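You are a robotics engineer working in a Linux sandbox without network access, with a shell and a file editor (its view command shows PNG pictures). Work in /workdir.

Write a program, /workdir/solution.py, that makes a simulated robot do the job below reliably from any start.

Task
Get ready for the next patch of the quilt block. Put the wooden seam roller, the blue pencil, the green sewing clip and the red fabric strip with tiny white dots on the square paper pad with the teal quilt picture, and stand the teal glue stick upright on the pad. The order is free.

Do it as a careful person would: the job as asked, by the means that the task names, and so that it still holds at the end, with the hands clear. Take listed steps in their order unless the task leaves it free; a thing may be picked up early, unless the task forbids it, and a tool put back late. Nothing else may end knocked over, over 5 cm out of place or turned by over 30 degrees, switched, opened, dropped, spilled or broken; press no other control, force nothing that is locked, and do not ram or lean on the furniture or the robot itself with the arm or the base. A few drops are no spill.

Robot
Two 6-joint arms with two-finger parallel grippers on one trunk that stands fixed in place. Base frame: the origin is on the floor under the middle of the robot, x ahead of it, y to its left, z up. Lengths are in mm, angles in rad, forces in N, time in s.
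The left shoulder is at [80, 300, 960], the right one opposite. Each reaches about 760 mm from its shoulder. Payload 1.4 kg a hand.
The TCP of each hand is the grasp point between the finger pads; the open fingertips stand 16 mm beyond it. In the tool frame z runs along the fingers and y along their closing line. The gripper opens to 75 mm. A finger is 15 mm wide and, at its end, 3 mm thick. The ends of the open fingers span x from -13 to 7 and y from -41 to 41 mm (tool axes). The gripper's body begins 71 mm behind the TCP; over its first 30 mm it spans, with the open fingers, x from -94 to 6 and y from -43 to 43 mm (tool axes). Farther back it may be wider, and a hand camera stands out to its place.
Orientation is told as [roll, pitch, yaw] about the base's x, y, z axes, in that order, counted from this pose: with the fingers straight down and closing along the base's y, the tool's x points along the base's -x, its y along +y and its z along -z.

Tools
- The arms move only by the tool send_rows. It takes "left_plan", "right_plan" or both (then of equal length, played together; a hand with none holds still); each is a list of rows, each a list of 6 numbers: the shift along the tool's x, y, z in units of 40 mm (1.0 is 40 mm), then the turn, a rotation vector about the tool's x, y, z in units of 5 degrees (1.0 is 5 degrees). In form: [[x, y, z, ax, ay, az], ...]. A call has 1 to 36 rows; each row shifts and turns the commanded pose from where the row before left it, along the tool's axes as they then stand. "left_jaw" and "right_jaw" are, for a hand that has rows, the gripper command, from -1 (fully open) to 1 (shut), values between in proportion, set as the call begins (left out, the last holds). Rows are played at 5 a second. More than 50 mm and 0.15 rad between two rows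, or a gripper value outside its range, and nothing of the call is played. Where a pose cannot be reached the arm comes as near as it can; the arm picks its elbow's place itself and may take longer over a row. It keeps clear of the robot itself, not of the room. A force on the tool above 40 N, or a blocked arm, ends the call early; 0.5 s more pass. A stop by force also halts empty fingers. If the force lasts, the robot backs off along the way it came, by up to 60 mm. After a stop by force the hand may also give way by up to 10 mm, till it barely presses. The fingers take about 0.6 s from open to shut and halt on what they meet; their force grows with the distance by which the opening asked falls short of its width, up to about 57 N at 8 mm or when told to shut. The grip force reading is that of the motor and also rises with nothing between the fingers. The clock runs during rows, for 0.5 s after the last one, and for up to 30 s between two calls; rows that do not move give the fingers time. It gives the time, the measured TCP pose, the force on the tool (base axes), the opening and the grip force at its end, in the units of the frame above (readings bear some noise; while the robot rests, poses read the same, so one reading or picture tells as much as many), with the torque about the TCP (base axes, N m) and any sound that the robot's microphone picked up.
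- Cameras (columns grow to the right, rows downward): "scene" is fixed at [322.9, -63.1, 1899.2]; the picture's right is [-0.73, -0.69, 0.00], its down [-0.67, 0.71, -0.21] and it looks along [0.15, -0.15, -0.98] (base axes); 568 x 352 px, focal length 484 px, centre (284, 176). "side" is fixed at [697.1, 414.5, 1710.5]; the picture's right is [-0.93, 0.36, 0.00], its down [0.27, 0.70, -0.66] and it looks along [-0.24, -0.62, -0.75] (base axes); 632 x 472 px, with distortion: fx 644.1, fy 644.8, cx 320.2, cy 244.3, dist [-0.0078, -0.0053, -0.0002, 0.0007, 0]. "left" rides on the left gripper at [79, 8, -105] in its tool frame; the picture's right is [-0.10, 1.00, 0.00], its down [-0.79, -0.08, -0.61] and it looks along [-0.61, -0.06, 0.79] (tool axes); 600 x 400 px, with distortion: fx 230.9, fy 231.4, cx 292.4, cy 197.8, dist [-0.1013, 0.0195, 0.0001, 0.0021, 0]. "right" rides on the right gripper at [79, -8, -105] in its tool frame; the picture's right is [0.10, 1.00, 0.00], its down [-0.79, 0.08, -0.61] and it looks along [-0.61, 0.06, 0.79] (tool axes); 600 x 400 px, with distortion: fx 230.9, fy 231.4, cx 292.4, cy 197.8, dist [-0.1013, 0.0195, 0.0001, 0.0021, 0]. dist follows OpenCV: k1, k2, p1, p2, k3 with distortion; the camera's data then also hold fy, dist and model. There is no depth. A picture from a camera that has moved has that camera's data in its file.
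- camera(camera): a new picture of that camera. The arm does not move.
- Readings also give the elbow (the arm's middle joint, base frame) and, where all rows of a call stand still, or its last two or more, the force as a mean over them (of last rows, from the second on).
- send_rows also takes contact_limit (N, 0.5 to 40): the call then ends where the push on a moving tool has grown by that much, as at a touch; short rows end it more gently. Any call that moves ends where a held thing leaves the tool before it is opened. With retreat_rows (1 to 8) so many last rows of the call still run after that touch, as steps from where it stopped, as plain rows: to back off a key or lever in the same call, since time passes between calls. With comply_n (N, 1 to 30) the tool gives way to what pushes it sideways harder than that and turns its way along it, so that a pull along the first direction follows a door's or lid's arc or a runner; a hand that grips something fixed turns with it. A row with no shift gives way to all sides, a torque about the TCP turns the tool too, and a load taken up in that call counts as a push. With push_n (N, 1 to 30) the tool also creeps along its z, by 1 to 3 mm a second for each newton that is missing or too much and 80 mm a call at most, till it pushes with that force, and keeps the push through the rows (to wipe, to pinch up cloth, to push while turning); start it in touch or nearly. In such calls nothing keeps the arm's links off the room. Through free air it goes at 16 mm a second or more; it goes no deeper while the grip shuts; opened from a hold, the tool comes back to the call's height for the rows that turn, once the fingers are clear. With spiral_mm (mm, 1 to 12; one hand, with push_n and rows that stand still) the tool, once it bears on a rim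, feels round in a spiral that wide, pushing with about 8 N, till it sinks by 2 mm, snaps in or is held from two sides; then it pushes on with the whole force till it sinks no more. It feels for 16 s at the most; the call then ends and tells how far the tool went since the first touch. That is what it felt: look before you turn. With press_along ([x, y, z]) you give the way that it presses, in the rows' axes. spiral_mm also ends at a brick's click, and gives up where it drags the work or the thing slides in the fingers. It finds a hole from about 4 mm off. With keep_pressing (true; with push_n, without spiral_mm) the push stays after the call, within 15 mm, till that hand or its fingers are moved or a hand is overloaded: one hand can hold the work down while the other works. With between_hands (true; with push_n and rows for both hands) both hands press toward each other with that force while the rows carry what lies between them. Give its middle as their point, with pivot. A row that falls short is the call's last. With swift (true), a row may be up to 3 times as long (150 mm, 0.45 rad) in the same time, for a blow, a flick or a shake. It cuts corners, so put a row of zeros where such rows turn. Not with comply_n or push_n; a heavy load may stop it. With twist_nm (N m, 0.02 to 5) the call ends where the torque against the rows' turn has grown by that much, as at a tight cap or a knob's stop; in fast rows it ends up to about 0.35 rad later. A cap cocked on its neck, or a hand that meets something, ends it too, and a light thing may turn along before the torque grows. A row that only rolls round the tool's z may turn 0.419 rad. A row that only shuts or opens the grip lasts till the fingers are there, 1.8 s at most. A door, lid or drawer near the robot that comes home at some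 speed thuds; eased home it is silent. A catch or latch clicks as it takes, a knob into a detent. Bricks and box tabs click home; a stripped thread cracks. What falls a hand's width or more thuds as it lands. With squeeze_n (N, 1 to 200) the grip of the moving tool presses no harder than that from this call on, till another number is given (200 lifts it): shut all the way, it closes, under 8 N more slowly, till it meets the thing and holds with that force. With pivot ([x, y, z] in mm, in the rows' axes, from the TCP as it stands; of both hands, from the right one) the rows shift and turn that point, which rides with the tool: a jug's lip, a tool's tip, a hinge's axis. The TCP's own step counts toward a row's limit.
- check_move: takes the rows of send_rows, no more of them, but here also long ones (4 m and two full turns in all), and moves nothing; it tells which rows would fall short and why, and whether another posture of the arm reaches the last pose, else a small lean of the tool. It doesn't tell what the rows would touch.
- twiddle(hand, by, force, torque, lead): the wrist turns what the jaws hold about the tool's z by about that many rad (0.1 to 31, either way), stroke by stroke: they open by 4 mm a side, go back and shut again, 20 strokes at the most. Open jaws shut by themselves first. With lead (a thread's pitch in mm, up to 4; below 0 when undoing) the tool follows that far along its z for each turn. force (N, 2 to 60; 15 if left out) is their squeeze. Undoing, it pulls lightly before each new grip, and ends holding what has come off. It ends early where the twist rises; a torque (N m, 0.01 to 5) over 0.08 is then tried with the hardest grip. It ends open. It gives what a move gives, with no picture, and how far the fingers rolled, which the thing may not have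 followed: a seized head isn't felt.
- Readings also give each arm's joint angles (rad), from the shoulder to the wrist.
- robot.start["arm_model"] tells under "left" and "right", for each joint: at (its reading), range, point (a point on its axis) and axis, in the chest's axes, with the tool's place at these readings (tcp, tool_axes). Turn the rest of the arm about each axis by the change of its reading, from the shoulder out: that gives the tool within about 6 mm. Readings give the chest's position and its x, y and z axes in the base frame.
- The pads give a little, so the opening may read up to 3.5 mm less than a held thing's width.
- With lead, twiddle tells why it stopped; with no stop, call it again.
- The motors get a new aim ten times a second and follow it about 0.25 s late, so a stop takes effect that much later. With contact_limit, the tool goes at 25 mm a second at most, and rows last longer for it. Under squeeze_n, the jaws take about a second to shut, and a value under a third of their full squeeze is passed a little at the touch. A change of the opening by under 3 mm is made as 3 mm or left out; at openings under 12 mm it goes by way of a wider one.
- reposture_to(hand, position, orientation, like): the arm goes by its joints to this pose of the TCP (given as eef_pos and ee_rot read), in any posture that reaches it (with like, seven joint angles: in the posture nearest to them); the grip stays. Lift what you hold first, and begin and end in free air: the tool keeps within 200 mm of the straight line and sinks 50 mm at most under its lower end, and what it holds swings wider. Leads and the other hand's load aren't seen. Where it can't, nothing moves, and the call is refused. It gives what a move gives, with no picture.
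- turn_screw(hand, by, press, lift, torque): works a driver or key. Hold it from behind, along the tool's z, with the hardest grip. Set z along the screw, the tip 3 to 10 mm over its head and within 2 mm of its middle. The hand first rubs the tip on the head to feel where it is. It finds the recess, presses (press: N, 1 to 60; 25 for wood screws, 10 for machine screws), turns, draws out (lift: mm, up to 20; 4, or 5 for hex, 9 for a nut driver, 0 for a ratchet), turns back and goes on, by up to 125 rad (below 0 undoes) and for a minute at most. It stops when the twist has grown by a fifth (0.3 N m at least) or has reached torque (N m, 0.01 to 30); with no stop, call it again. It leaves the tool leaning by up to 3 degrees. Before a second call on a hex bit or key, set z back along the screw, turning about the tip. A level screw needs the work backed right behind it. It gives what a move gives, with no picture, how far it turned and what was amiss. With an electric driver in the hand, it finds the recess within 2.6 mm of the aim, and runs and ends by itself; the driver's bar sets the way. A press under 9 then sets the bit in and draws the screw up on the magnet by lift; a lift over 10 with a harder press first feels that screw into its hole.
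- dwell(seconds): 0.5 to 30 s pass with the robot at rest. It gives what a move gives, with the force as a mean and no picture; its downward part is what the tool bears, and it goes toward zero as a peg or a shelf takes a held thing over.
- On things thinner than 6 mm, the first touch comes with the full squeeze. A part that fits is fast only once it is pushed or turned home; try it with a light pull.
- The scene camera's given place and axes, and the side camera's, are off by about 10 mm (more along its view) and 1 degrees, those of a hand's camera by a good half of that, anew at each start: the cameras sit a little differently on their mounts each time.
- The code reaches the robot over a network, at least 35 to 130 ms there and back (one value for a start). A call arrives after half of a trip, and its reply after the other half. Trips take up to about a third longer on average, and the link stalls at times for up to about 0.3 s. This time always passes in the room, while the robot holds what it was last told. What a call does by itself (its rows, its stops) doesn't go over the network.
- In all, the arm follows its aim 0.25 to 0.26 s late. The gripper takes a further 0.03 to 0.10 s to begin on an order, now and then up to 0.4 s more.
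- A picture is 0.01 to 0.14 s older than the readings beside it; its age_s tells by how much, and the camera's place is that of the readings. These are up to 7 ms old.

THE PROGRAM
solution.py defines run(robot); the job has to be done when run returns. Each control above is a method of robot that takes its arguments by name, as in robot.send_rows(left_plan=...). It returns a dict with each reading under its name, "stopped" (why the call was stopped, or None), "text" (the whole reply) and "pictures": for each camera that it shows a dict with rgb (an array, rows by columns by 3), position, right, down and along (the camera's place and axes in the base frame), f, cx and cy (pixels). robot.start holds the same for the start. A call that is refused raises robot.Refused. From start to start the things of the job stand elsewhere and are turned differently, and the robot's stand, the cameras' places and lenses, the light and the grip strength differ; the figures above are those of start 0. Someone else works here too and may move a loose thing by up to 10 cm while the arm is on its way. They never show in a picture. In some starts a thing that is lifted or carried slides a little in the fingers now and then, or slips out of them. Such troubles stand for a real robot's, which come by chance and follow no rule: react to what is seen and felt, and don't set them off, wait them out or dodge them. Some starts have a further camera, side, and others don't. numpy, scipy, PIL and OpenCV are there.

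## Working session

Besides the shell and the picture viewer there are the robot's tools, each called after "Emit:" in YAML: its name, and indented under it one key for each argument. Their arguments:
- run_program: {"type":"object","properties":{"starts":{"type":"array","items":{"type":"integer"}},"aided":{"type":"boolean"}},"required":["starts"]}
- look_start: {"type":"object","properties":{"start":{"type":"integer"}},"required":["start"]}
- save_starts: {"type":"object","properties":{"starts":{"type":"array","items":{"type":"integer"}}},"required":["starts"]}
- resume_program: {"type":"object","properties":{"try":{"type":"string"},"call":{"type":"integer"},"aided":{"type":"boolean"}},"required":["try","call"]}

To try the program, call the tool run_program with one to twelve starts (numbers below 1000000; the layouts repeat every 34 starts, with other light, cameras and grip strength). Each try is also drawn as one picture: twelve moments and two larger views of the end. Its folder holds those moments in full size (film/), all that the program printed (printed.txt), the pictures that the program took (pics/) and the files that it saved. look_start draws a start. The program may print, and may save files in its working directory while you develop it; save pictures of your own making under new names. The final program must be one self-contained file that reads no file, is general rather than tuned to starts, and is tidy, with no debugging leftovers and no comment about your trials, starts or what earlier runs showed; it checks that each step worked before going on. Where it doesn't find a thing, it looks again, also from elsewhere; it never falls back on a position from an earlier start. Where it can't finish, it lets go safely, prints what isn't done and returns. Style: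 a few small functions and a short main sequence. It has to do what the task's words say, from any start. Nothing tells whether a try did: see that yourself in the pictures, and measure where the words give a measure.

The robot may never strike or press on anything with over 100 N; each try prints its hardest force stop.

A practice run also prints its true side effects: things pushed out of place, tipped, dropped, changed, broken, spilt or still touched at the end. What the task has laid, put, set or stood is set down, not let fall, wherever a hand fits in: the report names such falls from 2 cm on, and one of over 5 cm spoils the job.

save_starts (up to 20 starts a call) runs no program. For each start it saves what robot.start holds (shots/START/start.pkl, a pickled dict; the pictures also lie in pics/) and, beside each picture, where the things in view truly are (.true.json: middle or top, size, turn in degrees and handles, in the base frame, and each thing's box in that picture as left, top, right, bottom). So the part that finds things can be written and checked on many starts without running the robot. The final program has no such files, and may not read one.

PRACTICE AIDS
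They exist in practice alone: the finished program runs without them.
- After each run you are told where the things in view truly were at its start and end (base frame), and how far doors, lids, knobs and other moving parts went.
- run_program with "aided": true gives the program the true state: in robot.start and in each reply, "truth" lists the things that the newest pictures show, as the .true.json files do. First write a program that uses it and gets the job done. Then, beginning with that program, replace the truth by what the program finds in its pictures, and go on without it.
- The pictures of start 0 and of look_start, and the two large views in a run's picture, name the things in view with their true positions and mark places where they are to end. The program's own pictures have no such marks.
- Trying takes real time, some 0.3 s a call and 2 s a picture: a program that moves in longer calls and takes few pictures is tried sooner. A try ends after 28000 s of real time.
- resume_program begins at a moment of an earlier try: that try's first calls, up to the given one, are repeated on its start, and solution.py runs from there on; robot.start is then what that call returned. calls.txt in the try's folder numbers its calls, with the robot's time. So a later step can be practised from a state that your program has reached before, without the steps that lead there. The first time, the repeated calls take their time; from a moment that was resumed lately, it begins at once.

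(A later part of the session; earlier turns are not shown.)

View /workdir/dev/ends034.png

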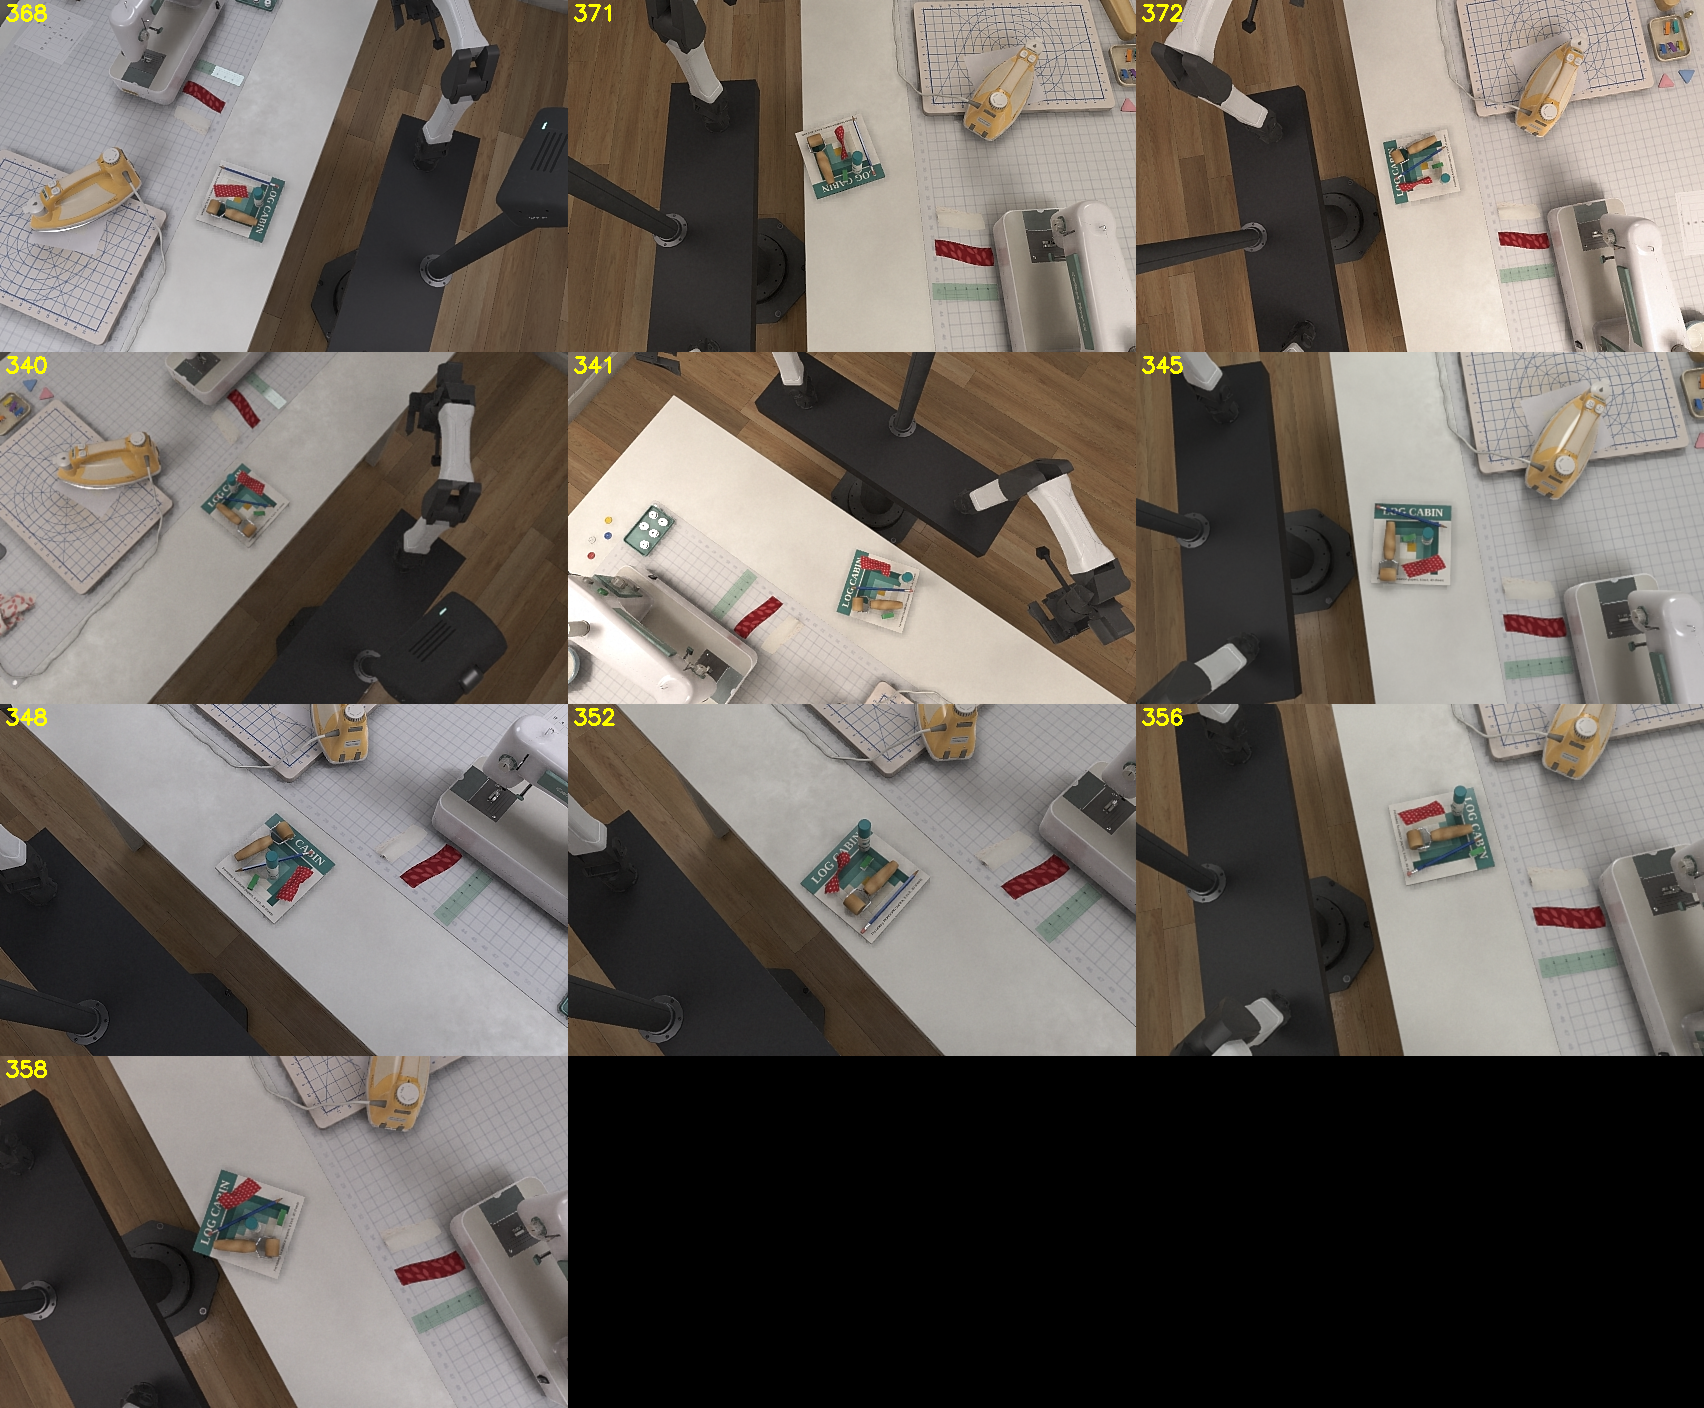

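```bash
cd /workdir; export OMP_NUM_THREADS=1; cat > /tmp/ends2.py <<'E'
import glob, json, numpy as np, cv2, os
C={368:(240,203),371:(272,156),372:(285,167),340:(245,154),341:(310,240),345:(276,192),348:(275,164),352:(298,176),356:(306,132),358:(249,168)}
tiles=[]
for s,(u,v) in C.items():
    f=sorted(glob.glob(f'runs/034_start{s}/pics/*_scene.png'))[-1]
    im=cv2.imread(f)
    t=cv2.resize(im[v-68:v+68,u-68:u+68],(400,400),interpolation=cv2.INTER_CUBIC)
    cv2.putText(t,str(s),(5,20),0,0.7,(0,0,255),2)
    tiles.append(t)
while len(tiles)%4: tiles.append(np.zeros_like(tiles[0]))
cv2.imwrite('/workdir/dev/ends034_zoom.png',np.vstack([np.hstack(tiles[i:i+4]) for i in range(0,len(tiles),4)]))
E
python3 /tmp/ends2.py; for s in 368 371 372 340 341 345 348 352 356 358; do echo -n "$s: "; ls runs/034_start$s/pics/*.png | sed 's/.*\///; s/.png//' | tail -n +18 | sed 's/_scene/S/; s/_left/l/; s/_right/r/; s/_side/D/' | tr '\n' ' '; echo; done; grep -n "^def \|^class " solution.py | tr '\n' ' '
```

```text
368: 058r 061S 062S 066r 071r 082S 094r 097S 102r 106r 118S 131r 133S 136r 141r 152r 154S 157r 161r 172S 183r 186S 190l 194l 204S 216l 219S 223r 226r 235S 247r 250S 251S 254r 257r 
371: 055r 059S 060S 066r 070r 086r 088S 093l 097l 107S 120l 123S 126r 131r 141S 154r 157S 161l 166l 175S 185l 188S 191l 195l 204S 215l 218S 222l 226l 234S 244l 246S 247S 250l 
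372: 058r 062r 066r 070r 074r 077S 078S 083r 087r 101r 103S 108r 112r 120S 133r 136S 140l 145l 152S 161l 164S 168r 173r 184S 196r 200S 203l 207l 216S 225l 227S 231l 234l 238l 243S 252l 254S 255S 258l 
340: 059r 062S 063S 067r 072r 081S 091r 094S 097r 102r 108r 118S 129r 131S 135r 140r 150S 160r 162S 166r 171r 179S 190r 193S 197r 201r 210S 220r 223S 224S 227r 
341: 056r 059S 060S 065l 070l 082S 093l 096S 101l 105l 114S 124l 126S 131l 135l 145S 157l 159S 163l 168l 175S 184l 187S 190l 194l 203S 214l 217S 218S 221l 
345: 058r 061S 062S 066r 071r 080S 090r 093S 096r 101r 109S 119r 121S 124r 129r 138S 148r 150S 153l 158l 167S 180l 183S 187r 191r 199S 208r 211S 212S 215r 
348: 055r 058S 059S 063r 068r 081S 091r 094S 097r 102r 108r 117S 129r 131S 134r 139r 149S 161r 163S 166l 171l 181S 194l 196S 200r 204r 210S 221r 224S 225S 228r 
352: 055r 058S 059S 063r 068r 077S 087r 090S 094r 098r 111r 113S 116r 121r 130S 140r 142S 145r 150r 157S 169r 171S 174r 178r 189S 200r 203S 207r 211r 221S 231r 233S 237r 241r 249S 260r 262S 263S 266r 
356: 055r 058S 059S 063r 068r 078S 092r 094S 098r 102r 111S 122r 124S 127r 132r 142S 155r 157S 160l 164l 173S 182l 185S 189r 194r 201S 212r 216S 217S 220l 
358: 058r 061S 062S 066r 071r 081S 092r 095S 098r 103r 116S 126r 128S 131r 136r 141r 147r 151r 156r 165S 174r 177S 180l 184l 194S 206l 210S 214r 218r 226S 237r 240S 241S 244r 
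23:def turn(axis, angle): 35:def spin(vector): 39:def rotvec(matrix): 43:def wrap(angle, period=2 * np.pi): 47:def unit(angle): 51:def at_height(xy, z): 56:def grid(low, high, step): 64:class View: 105:class Pad: 128:def cover_tealness(xy): 137:def cover_edges(): 157:def tealness(view, xy): 164:def match_cover(view, low, high, yaws, step=4.0): 180:def align_cover(view, pad): 199:def edge_misfit(view, pad, reach): 218:def fit_cover(view, pad, camera_slack, pad_slack): 242:def tool_axes(heading, tilt=0.0, lean=0.0): 247:def forward(base, joints): 256:def inverse(base, place, axes): 270:def joint_room(joints): 277:def rod(*stations): 283:def box(*spans): 287:def beads(start, end, radius): 293:def carried(balls, place, axes): 299:def gap(balls, others): 309:def side_gap(balls, others): 315:class Kind: 345:class Thing: 388:def ramp(value, low, high): 392:def print_mask(view, pad): 403:def evidence(view, kind, pad): 419:def stencil(outlines, shape, rim, hidden=()): 429:def contrast(seen, thing): 447:def refine(seen, thing, pad): 465:def guesses(seen, kind, upright, pad, step=3.0): 481:def dotted(view, strip, pad): 491:def right_way(view, glue): 502:def best_anywhere(view, seen, kind, pad): 510:def find(view, kind, last, pad): 526:def glide(base, start, end, step): 542:def raised(pose, height): 546:class Arm: 689:def photo(robot, camera): 693:def lookouts(arm, target, count): 717:def find_fingertips(pictures, camera): 731:def sight_pad(view, pad): 745:def fit_errors(arm, pad, sightings, tips): 769:def calibrate(arm, pad): 788:def hand_balls(opening): 795:class Hold: 809:class Move: 817:def holds(thing): 831:def crowding(room, wanted): 836:def reach_costs(arm, hold, things, obstacles): 848:def grip_cost(job, move, thing): 854:def spots_on_pad(kind, pad, obstacles, random): 863:def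 spots_on_table(thing, scene, pad, random): 873:def pick_costs(arm, hold, thing, skews, obstacles): 881:def moves_to(thing, goals, arms, obstacles): 899:def onward_costs(thing, spots, goals, arms, obstacles): 907:def share_out(options, random): 921:def plan(job, todo): 943:class Job: 970:def find_pad(job): 983:def pad_now(job): 992:def follow_pad(job): 999:def search(job, kind): 1015:def measure_arms(job): 1026:def survey(job, doubtful): 1038:def overlook(arm, pose, thing): 1050:def approach(job, move): 1072:def beside_pad(pose, opening, pad): 1079:def pick(job, arm, thing, hold): 1101:def holding(arm, kind): 1105:def carry(arm, hold, goal, obstacles): 1117:def deliver(job, arm, thing, hold, goal): 1134:def transfer(job, move, thing): 1148:def attempt(job, todo): 1158:def work(job): 1173:def run(robot): 
```

View /workdir/dev/ends034_zoom.png

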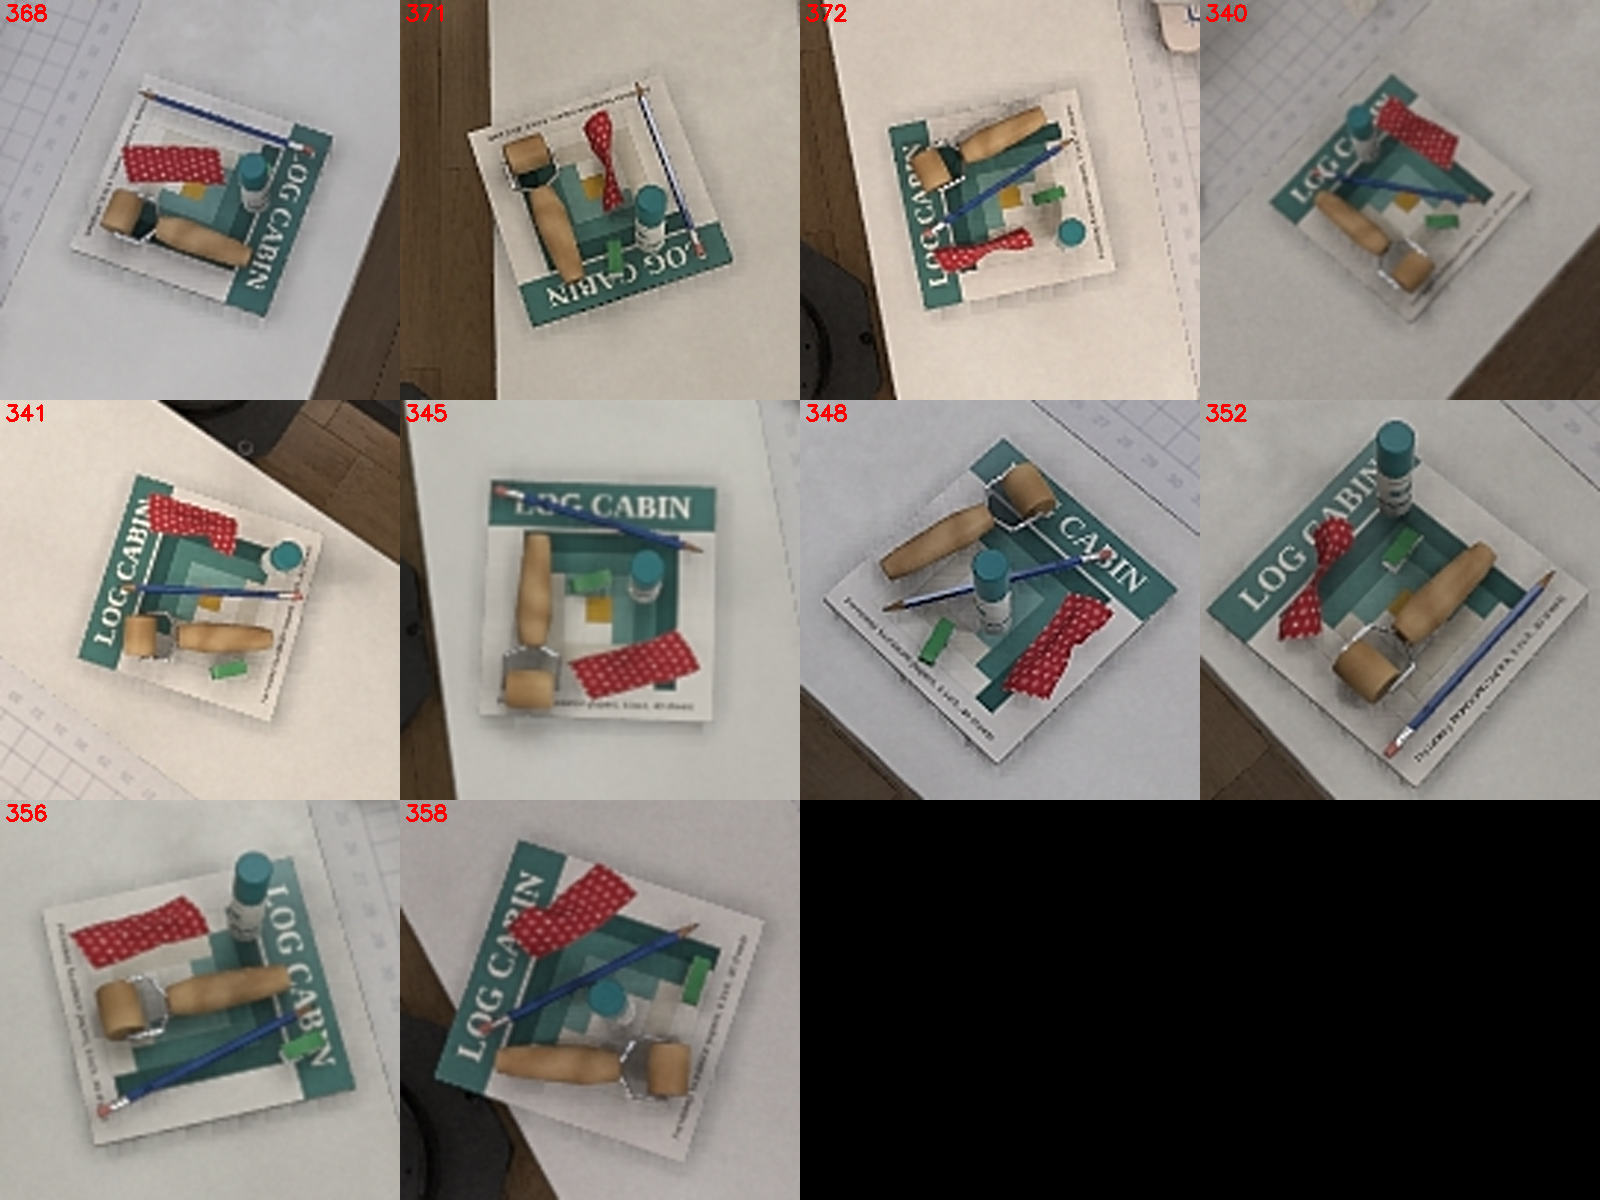

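```bash
cd /workdir; export OMP_NUM_THREADS=1; cat > /tmp/ends3.py <<'E'
import glob, json, numpy as np, cv2, os
def sheet(name, L, cols=3):
    tiles=[]
    for s,n in L:
        f=glob.glob(f'runs/034_start{s}/pics/{n:03d}_*.png')[0]
        t=cv2.resize(cv2.imread(f),(570,380))
        cv2.putText(t,f'{s} {os.path.basename(f)}',(5,20),0,0.7,(0,0,255),2)
        tiles.append(t)
    while len(tiles)%cols: tiles.append(np.zeros_like(tiles[0]))
    cv2.imwrite(name,np.vstack([np.hstack(tiles[i:i+cols]) for i in range(0,len(tiles),cols)]))
sheet('/workdir/dev/chk_a.png',[(368,141),(368,152),(368,161),(368,183),(368,254),(368,257),(371,70),(371,86),(371,97),(372,87),(372,101),(372,112)])
sheet('/workdir/dev/chk_b.png',[(352,n) for n in (68,87,98,111,121,140,150,169,178,200,211,231,241,260,266)])
E
python3 /tmp/ends3.py; sed -n 1036,1181p solution.py
```

```text
def overlook(arm, pose, thing):
    """Looks at a thing from travel height, with the hand turned as in a pose and far enough back to see all of it."""
    heading, pitch, _ = Rotation.from_matrix(pose[1] @ FINGERS_DOWN).as_euler("ZYX")
    places = at_height(pose[0][:2] - np.arange(30, 200, 15)[:, None] * unit(heading), TRAVEL)
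    axes = tool_axes(np.full(len(places), heading), np.clip(-pitch, rad(12), rad(30)))
    places, axes = arm.pose_at(arm.nearest_joints(places, axes))
    top_rows = arm.camera.pixels((thing.balls()[:, :3] - places[:, None]) @ axes)[..., 1].min(1)
    best = np.minimum(top_rows, 45).argmax()
    arm.rise()
    return arm.move((places[best], axes[best]), opening=thing.kind.opening)


def approach(job, move):
    """Comes down on a thing, looking on the way. Gives it as the fingers will turn it, or None if that fails."""
    arm, kind = move.arm, move.thing.kind
    thing = replace(move.thing, yaw=move.thing.yaw + move.skew)
    limit = grip_cost(job, move, thing) + 15
    job.park(but=arm)
    for near in False, True, True, True:
        pose = move.hold.tool_pose(thing)
        arrived = arm.hop(raised(pose, 80 if thing.upright else 45)) if near else overlook(arm, pose, thing)
        seen = arrived and find(arm.look(), kind, job.things[kind], job.pad)
        if not seen:
            return None
        job.things[kind] = seen
        turned = 0 if seen.upright else wrap(seen.yaw + move.skew - thing.yaw, 2 * np.pi if kind is GLUE else np.pi)
        before, thing = thing, replace(seen, yaw=thing.yaw + turned)
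        if thing.upright != before.upright or grip_cost(job, move, thing) > limit:
            return None
        if near and np.linalg.norm(thing.xy - before.xy) < 16 and abs(turned) < rad(15):
            return thing
    return None


def beside_pad(pose, opening, pad):
    """A pose shifted along the closing line, if a small shift keeps both fingers off the pad."""
    places = pose[0] + np.outer(sorted(range(-13, 14), key=abs), pose[1][:, 1] * [1, 1, 0])
    tips = places[:, None] + box((-8, 7), (-opening / 2 - 3, opening / 2 + 3), [16]) @ pose[1].T
    return places[(pad.margin(tips[..., :2]) < -1.5).all(1).argmax()], pose[1]


def pick(job, arm, thing, hold):
    """Shuts the fingers on a thing. Gives the hold that came of it, or None if they missed."""
    pose, (least, most) = hold.tool_pose(thing), thing.kind.width
    if thing.upright:
        arm.move(raised(pose, 4), step=12)
        arm.settle(pose, 20)
    elif thing.kind is STRIP:
        if STRIP not in job.missed:             # a pinch on its face creases it less than one from beyond its edges
            arm.grip(32)
        arm.touch_down(pose, 12)
    elif thing.kind in (CLIP, PENCIL):          # hardly higher than the pad
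        arm.touch_down(beside_pad(pose, thing.kind.opening, job.pad), 4)
    else:
        arm.touch_down(pose, 4)
    arm.grip(0)
    if not least <= arm.opening <= most:
        job.missed.add(thing.kind)
        return None
    place, axes = arm.pose
    return Hold((thing.place - place) @ axes * [1, 0, 1], hold.axes)


def holding(arm, kind):
    return arm.opening > 0.4 * kind.width[0]


def carry(arm, hold, goal, obstacles):
    """Takes the held thing over its goal, as low as clears what lies on the way."""
    start, end = arm.pose, hold.tool_pose(goal)
    load = np.r_[hand_balls(arm.opening), carried(goal.kind.balls, hold.origin, hold.axes)]
    for lift in range(22, 125, 5):
        stops = raised(start, lift + PAD_TOP - TABLE), raised(end, lift + PAD_TOP - goal.ground)
        balls = carried(load, *glide(arm.base, *stops, 20))
        if min(gap(balls, obstacles).min(), (balls[..., 2] - balls[..., 3]).min() - PAD_TOP) > 15:
            break
    return all(arm.move(stop, step) and holding(arm, goal.kind) for stop, step in zip(stops, (8, 18)))


def deliver(job, arm, thing, hold, goal):
    """Sets the held thing down at its goal; or back, if the way is blocked or the pad has gone. Gives its new pose."""
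    target, obstacles = goal, job.obstacles(thing)
    if not (carry(arm, hold, goal, obstacles) and pad_now(job).apart(job.pad) < 15) and holding(arm, thing.kind):
        target = thing
        carry(arm, hold, thing, obstacles)
    place, axes = arm.pose
    below = replace(target, xy=(place + axes @ hold.origin)[:2]).on(job.pad)
    target = target if np.linalg.norm(below.xy - target.xy) < 25 else below
    if holding(arm, thing.kind):
        arm.touch_down(hold.tool_pose(target), 4)
        job.fallen.discard(thing.kind)
    else:
        job.fallen.add(thing.kind)
    return target


def transfer(job, move, thing):
    """Does a move from just over its thing, and looks at what came of it; False if the thing is out of sight."""
    arm, kind = move.arm, thing.kind
    hold = pick(job, arm, thing, move.hold)
    expected = deliver(job, arm, thing, hold, move.goal) if hold else thing
    arm.grip(min(kind.opening, arm.opening + 28))
    pose = arm.pose
    arm.move(raised(pose, 55), step=10)
    overlook(arm, pose, expected)
    seen = find(arm.look(), kind, expected, job.pad)
    job.things[kind] = seen or expected
    return bool(seen)


def attempt(job, todo):
    """Tries to move the first thing to do; with a second plan if the hand camera shows it lying otherwise."""
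    for _ in range(2):
        move = not job.done(todo[0]) and plan(job, [job.things[kind] for kind in todo])
        thing = move and approach(job, move)
        if thing:
            return transfer(job, move, thing)
    return False


def work(job):
    """Moves one thing after the other, till a look at all of them finds nothing left to try."""
    tries, doubtful = dict.fromkeys(KINDS, 7), KINDS
    while True:
        survey(job, doubtful)
        todo = [kind for kind in KINDS if job.things[kind] and tries[kind] and not job.done(kind)]
        if todo:
            tries[todo[0]] -= 1
            doubtful = () if attempt(job, todo) else (todo[0],)
        elif doubtful == KINDS:
            return
        else:
            doubtful = KINDS


def run(robot):
    job = Job(robot)
    if find_pad(job):
        measure_arms(job)
    if job.ready:
        work(job)
    job.park()
    left = [kind.name for kind in KINDS if not job.done(kind)]
    print("Not set down on the pad: " + ", ".join(left) if left else "All five things are on the pad.")
```

View /workdir/dev/chk_a.png

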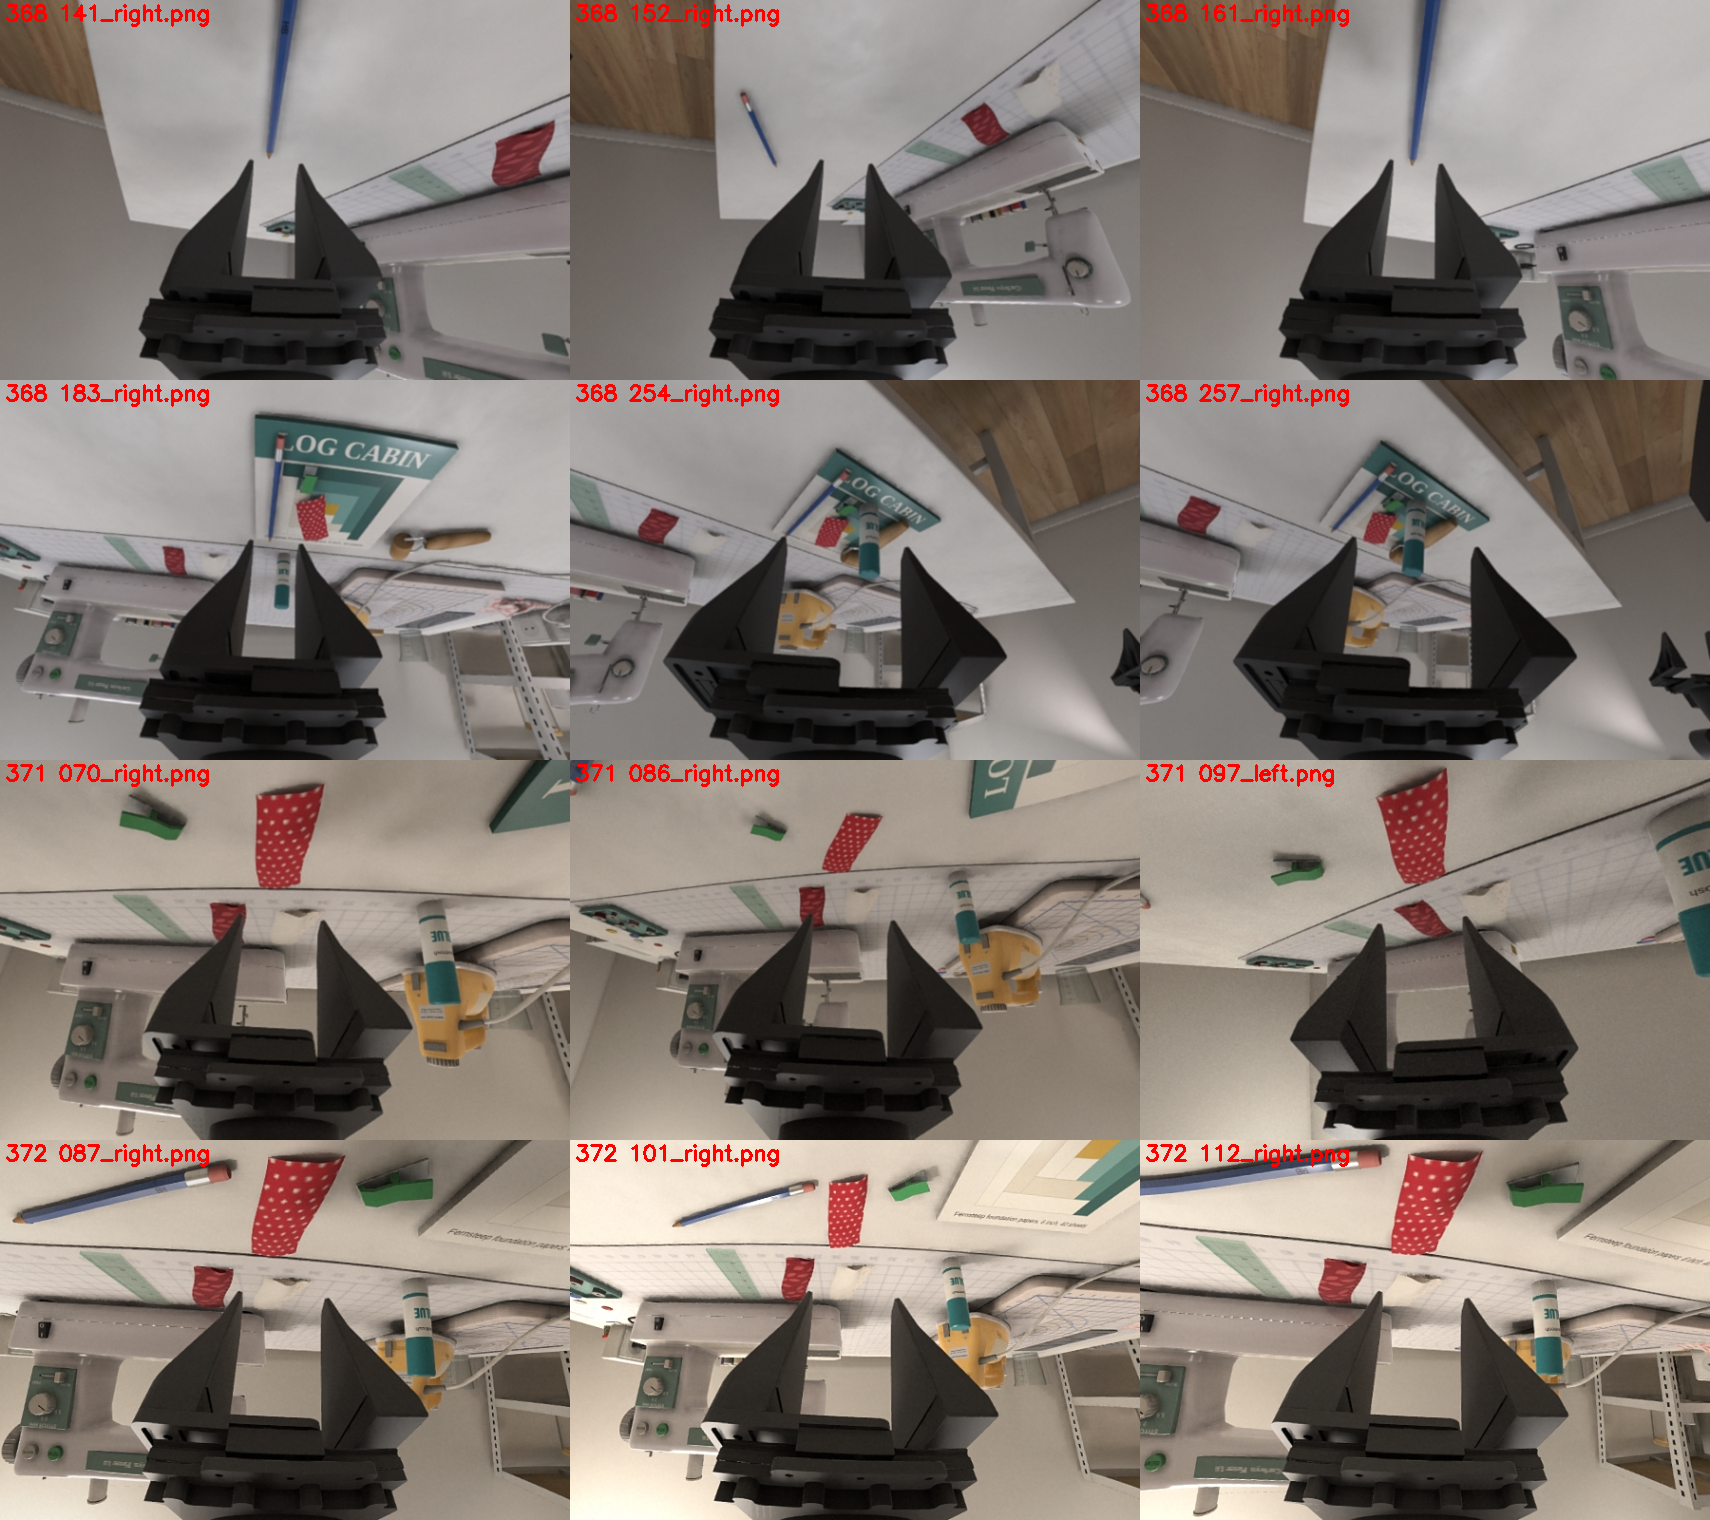

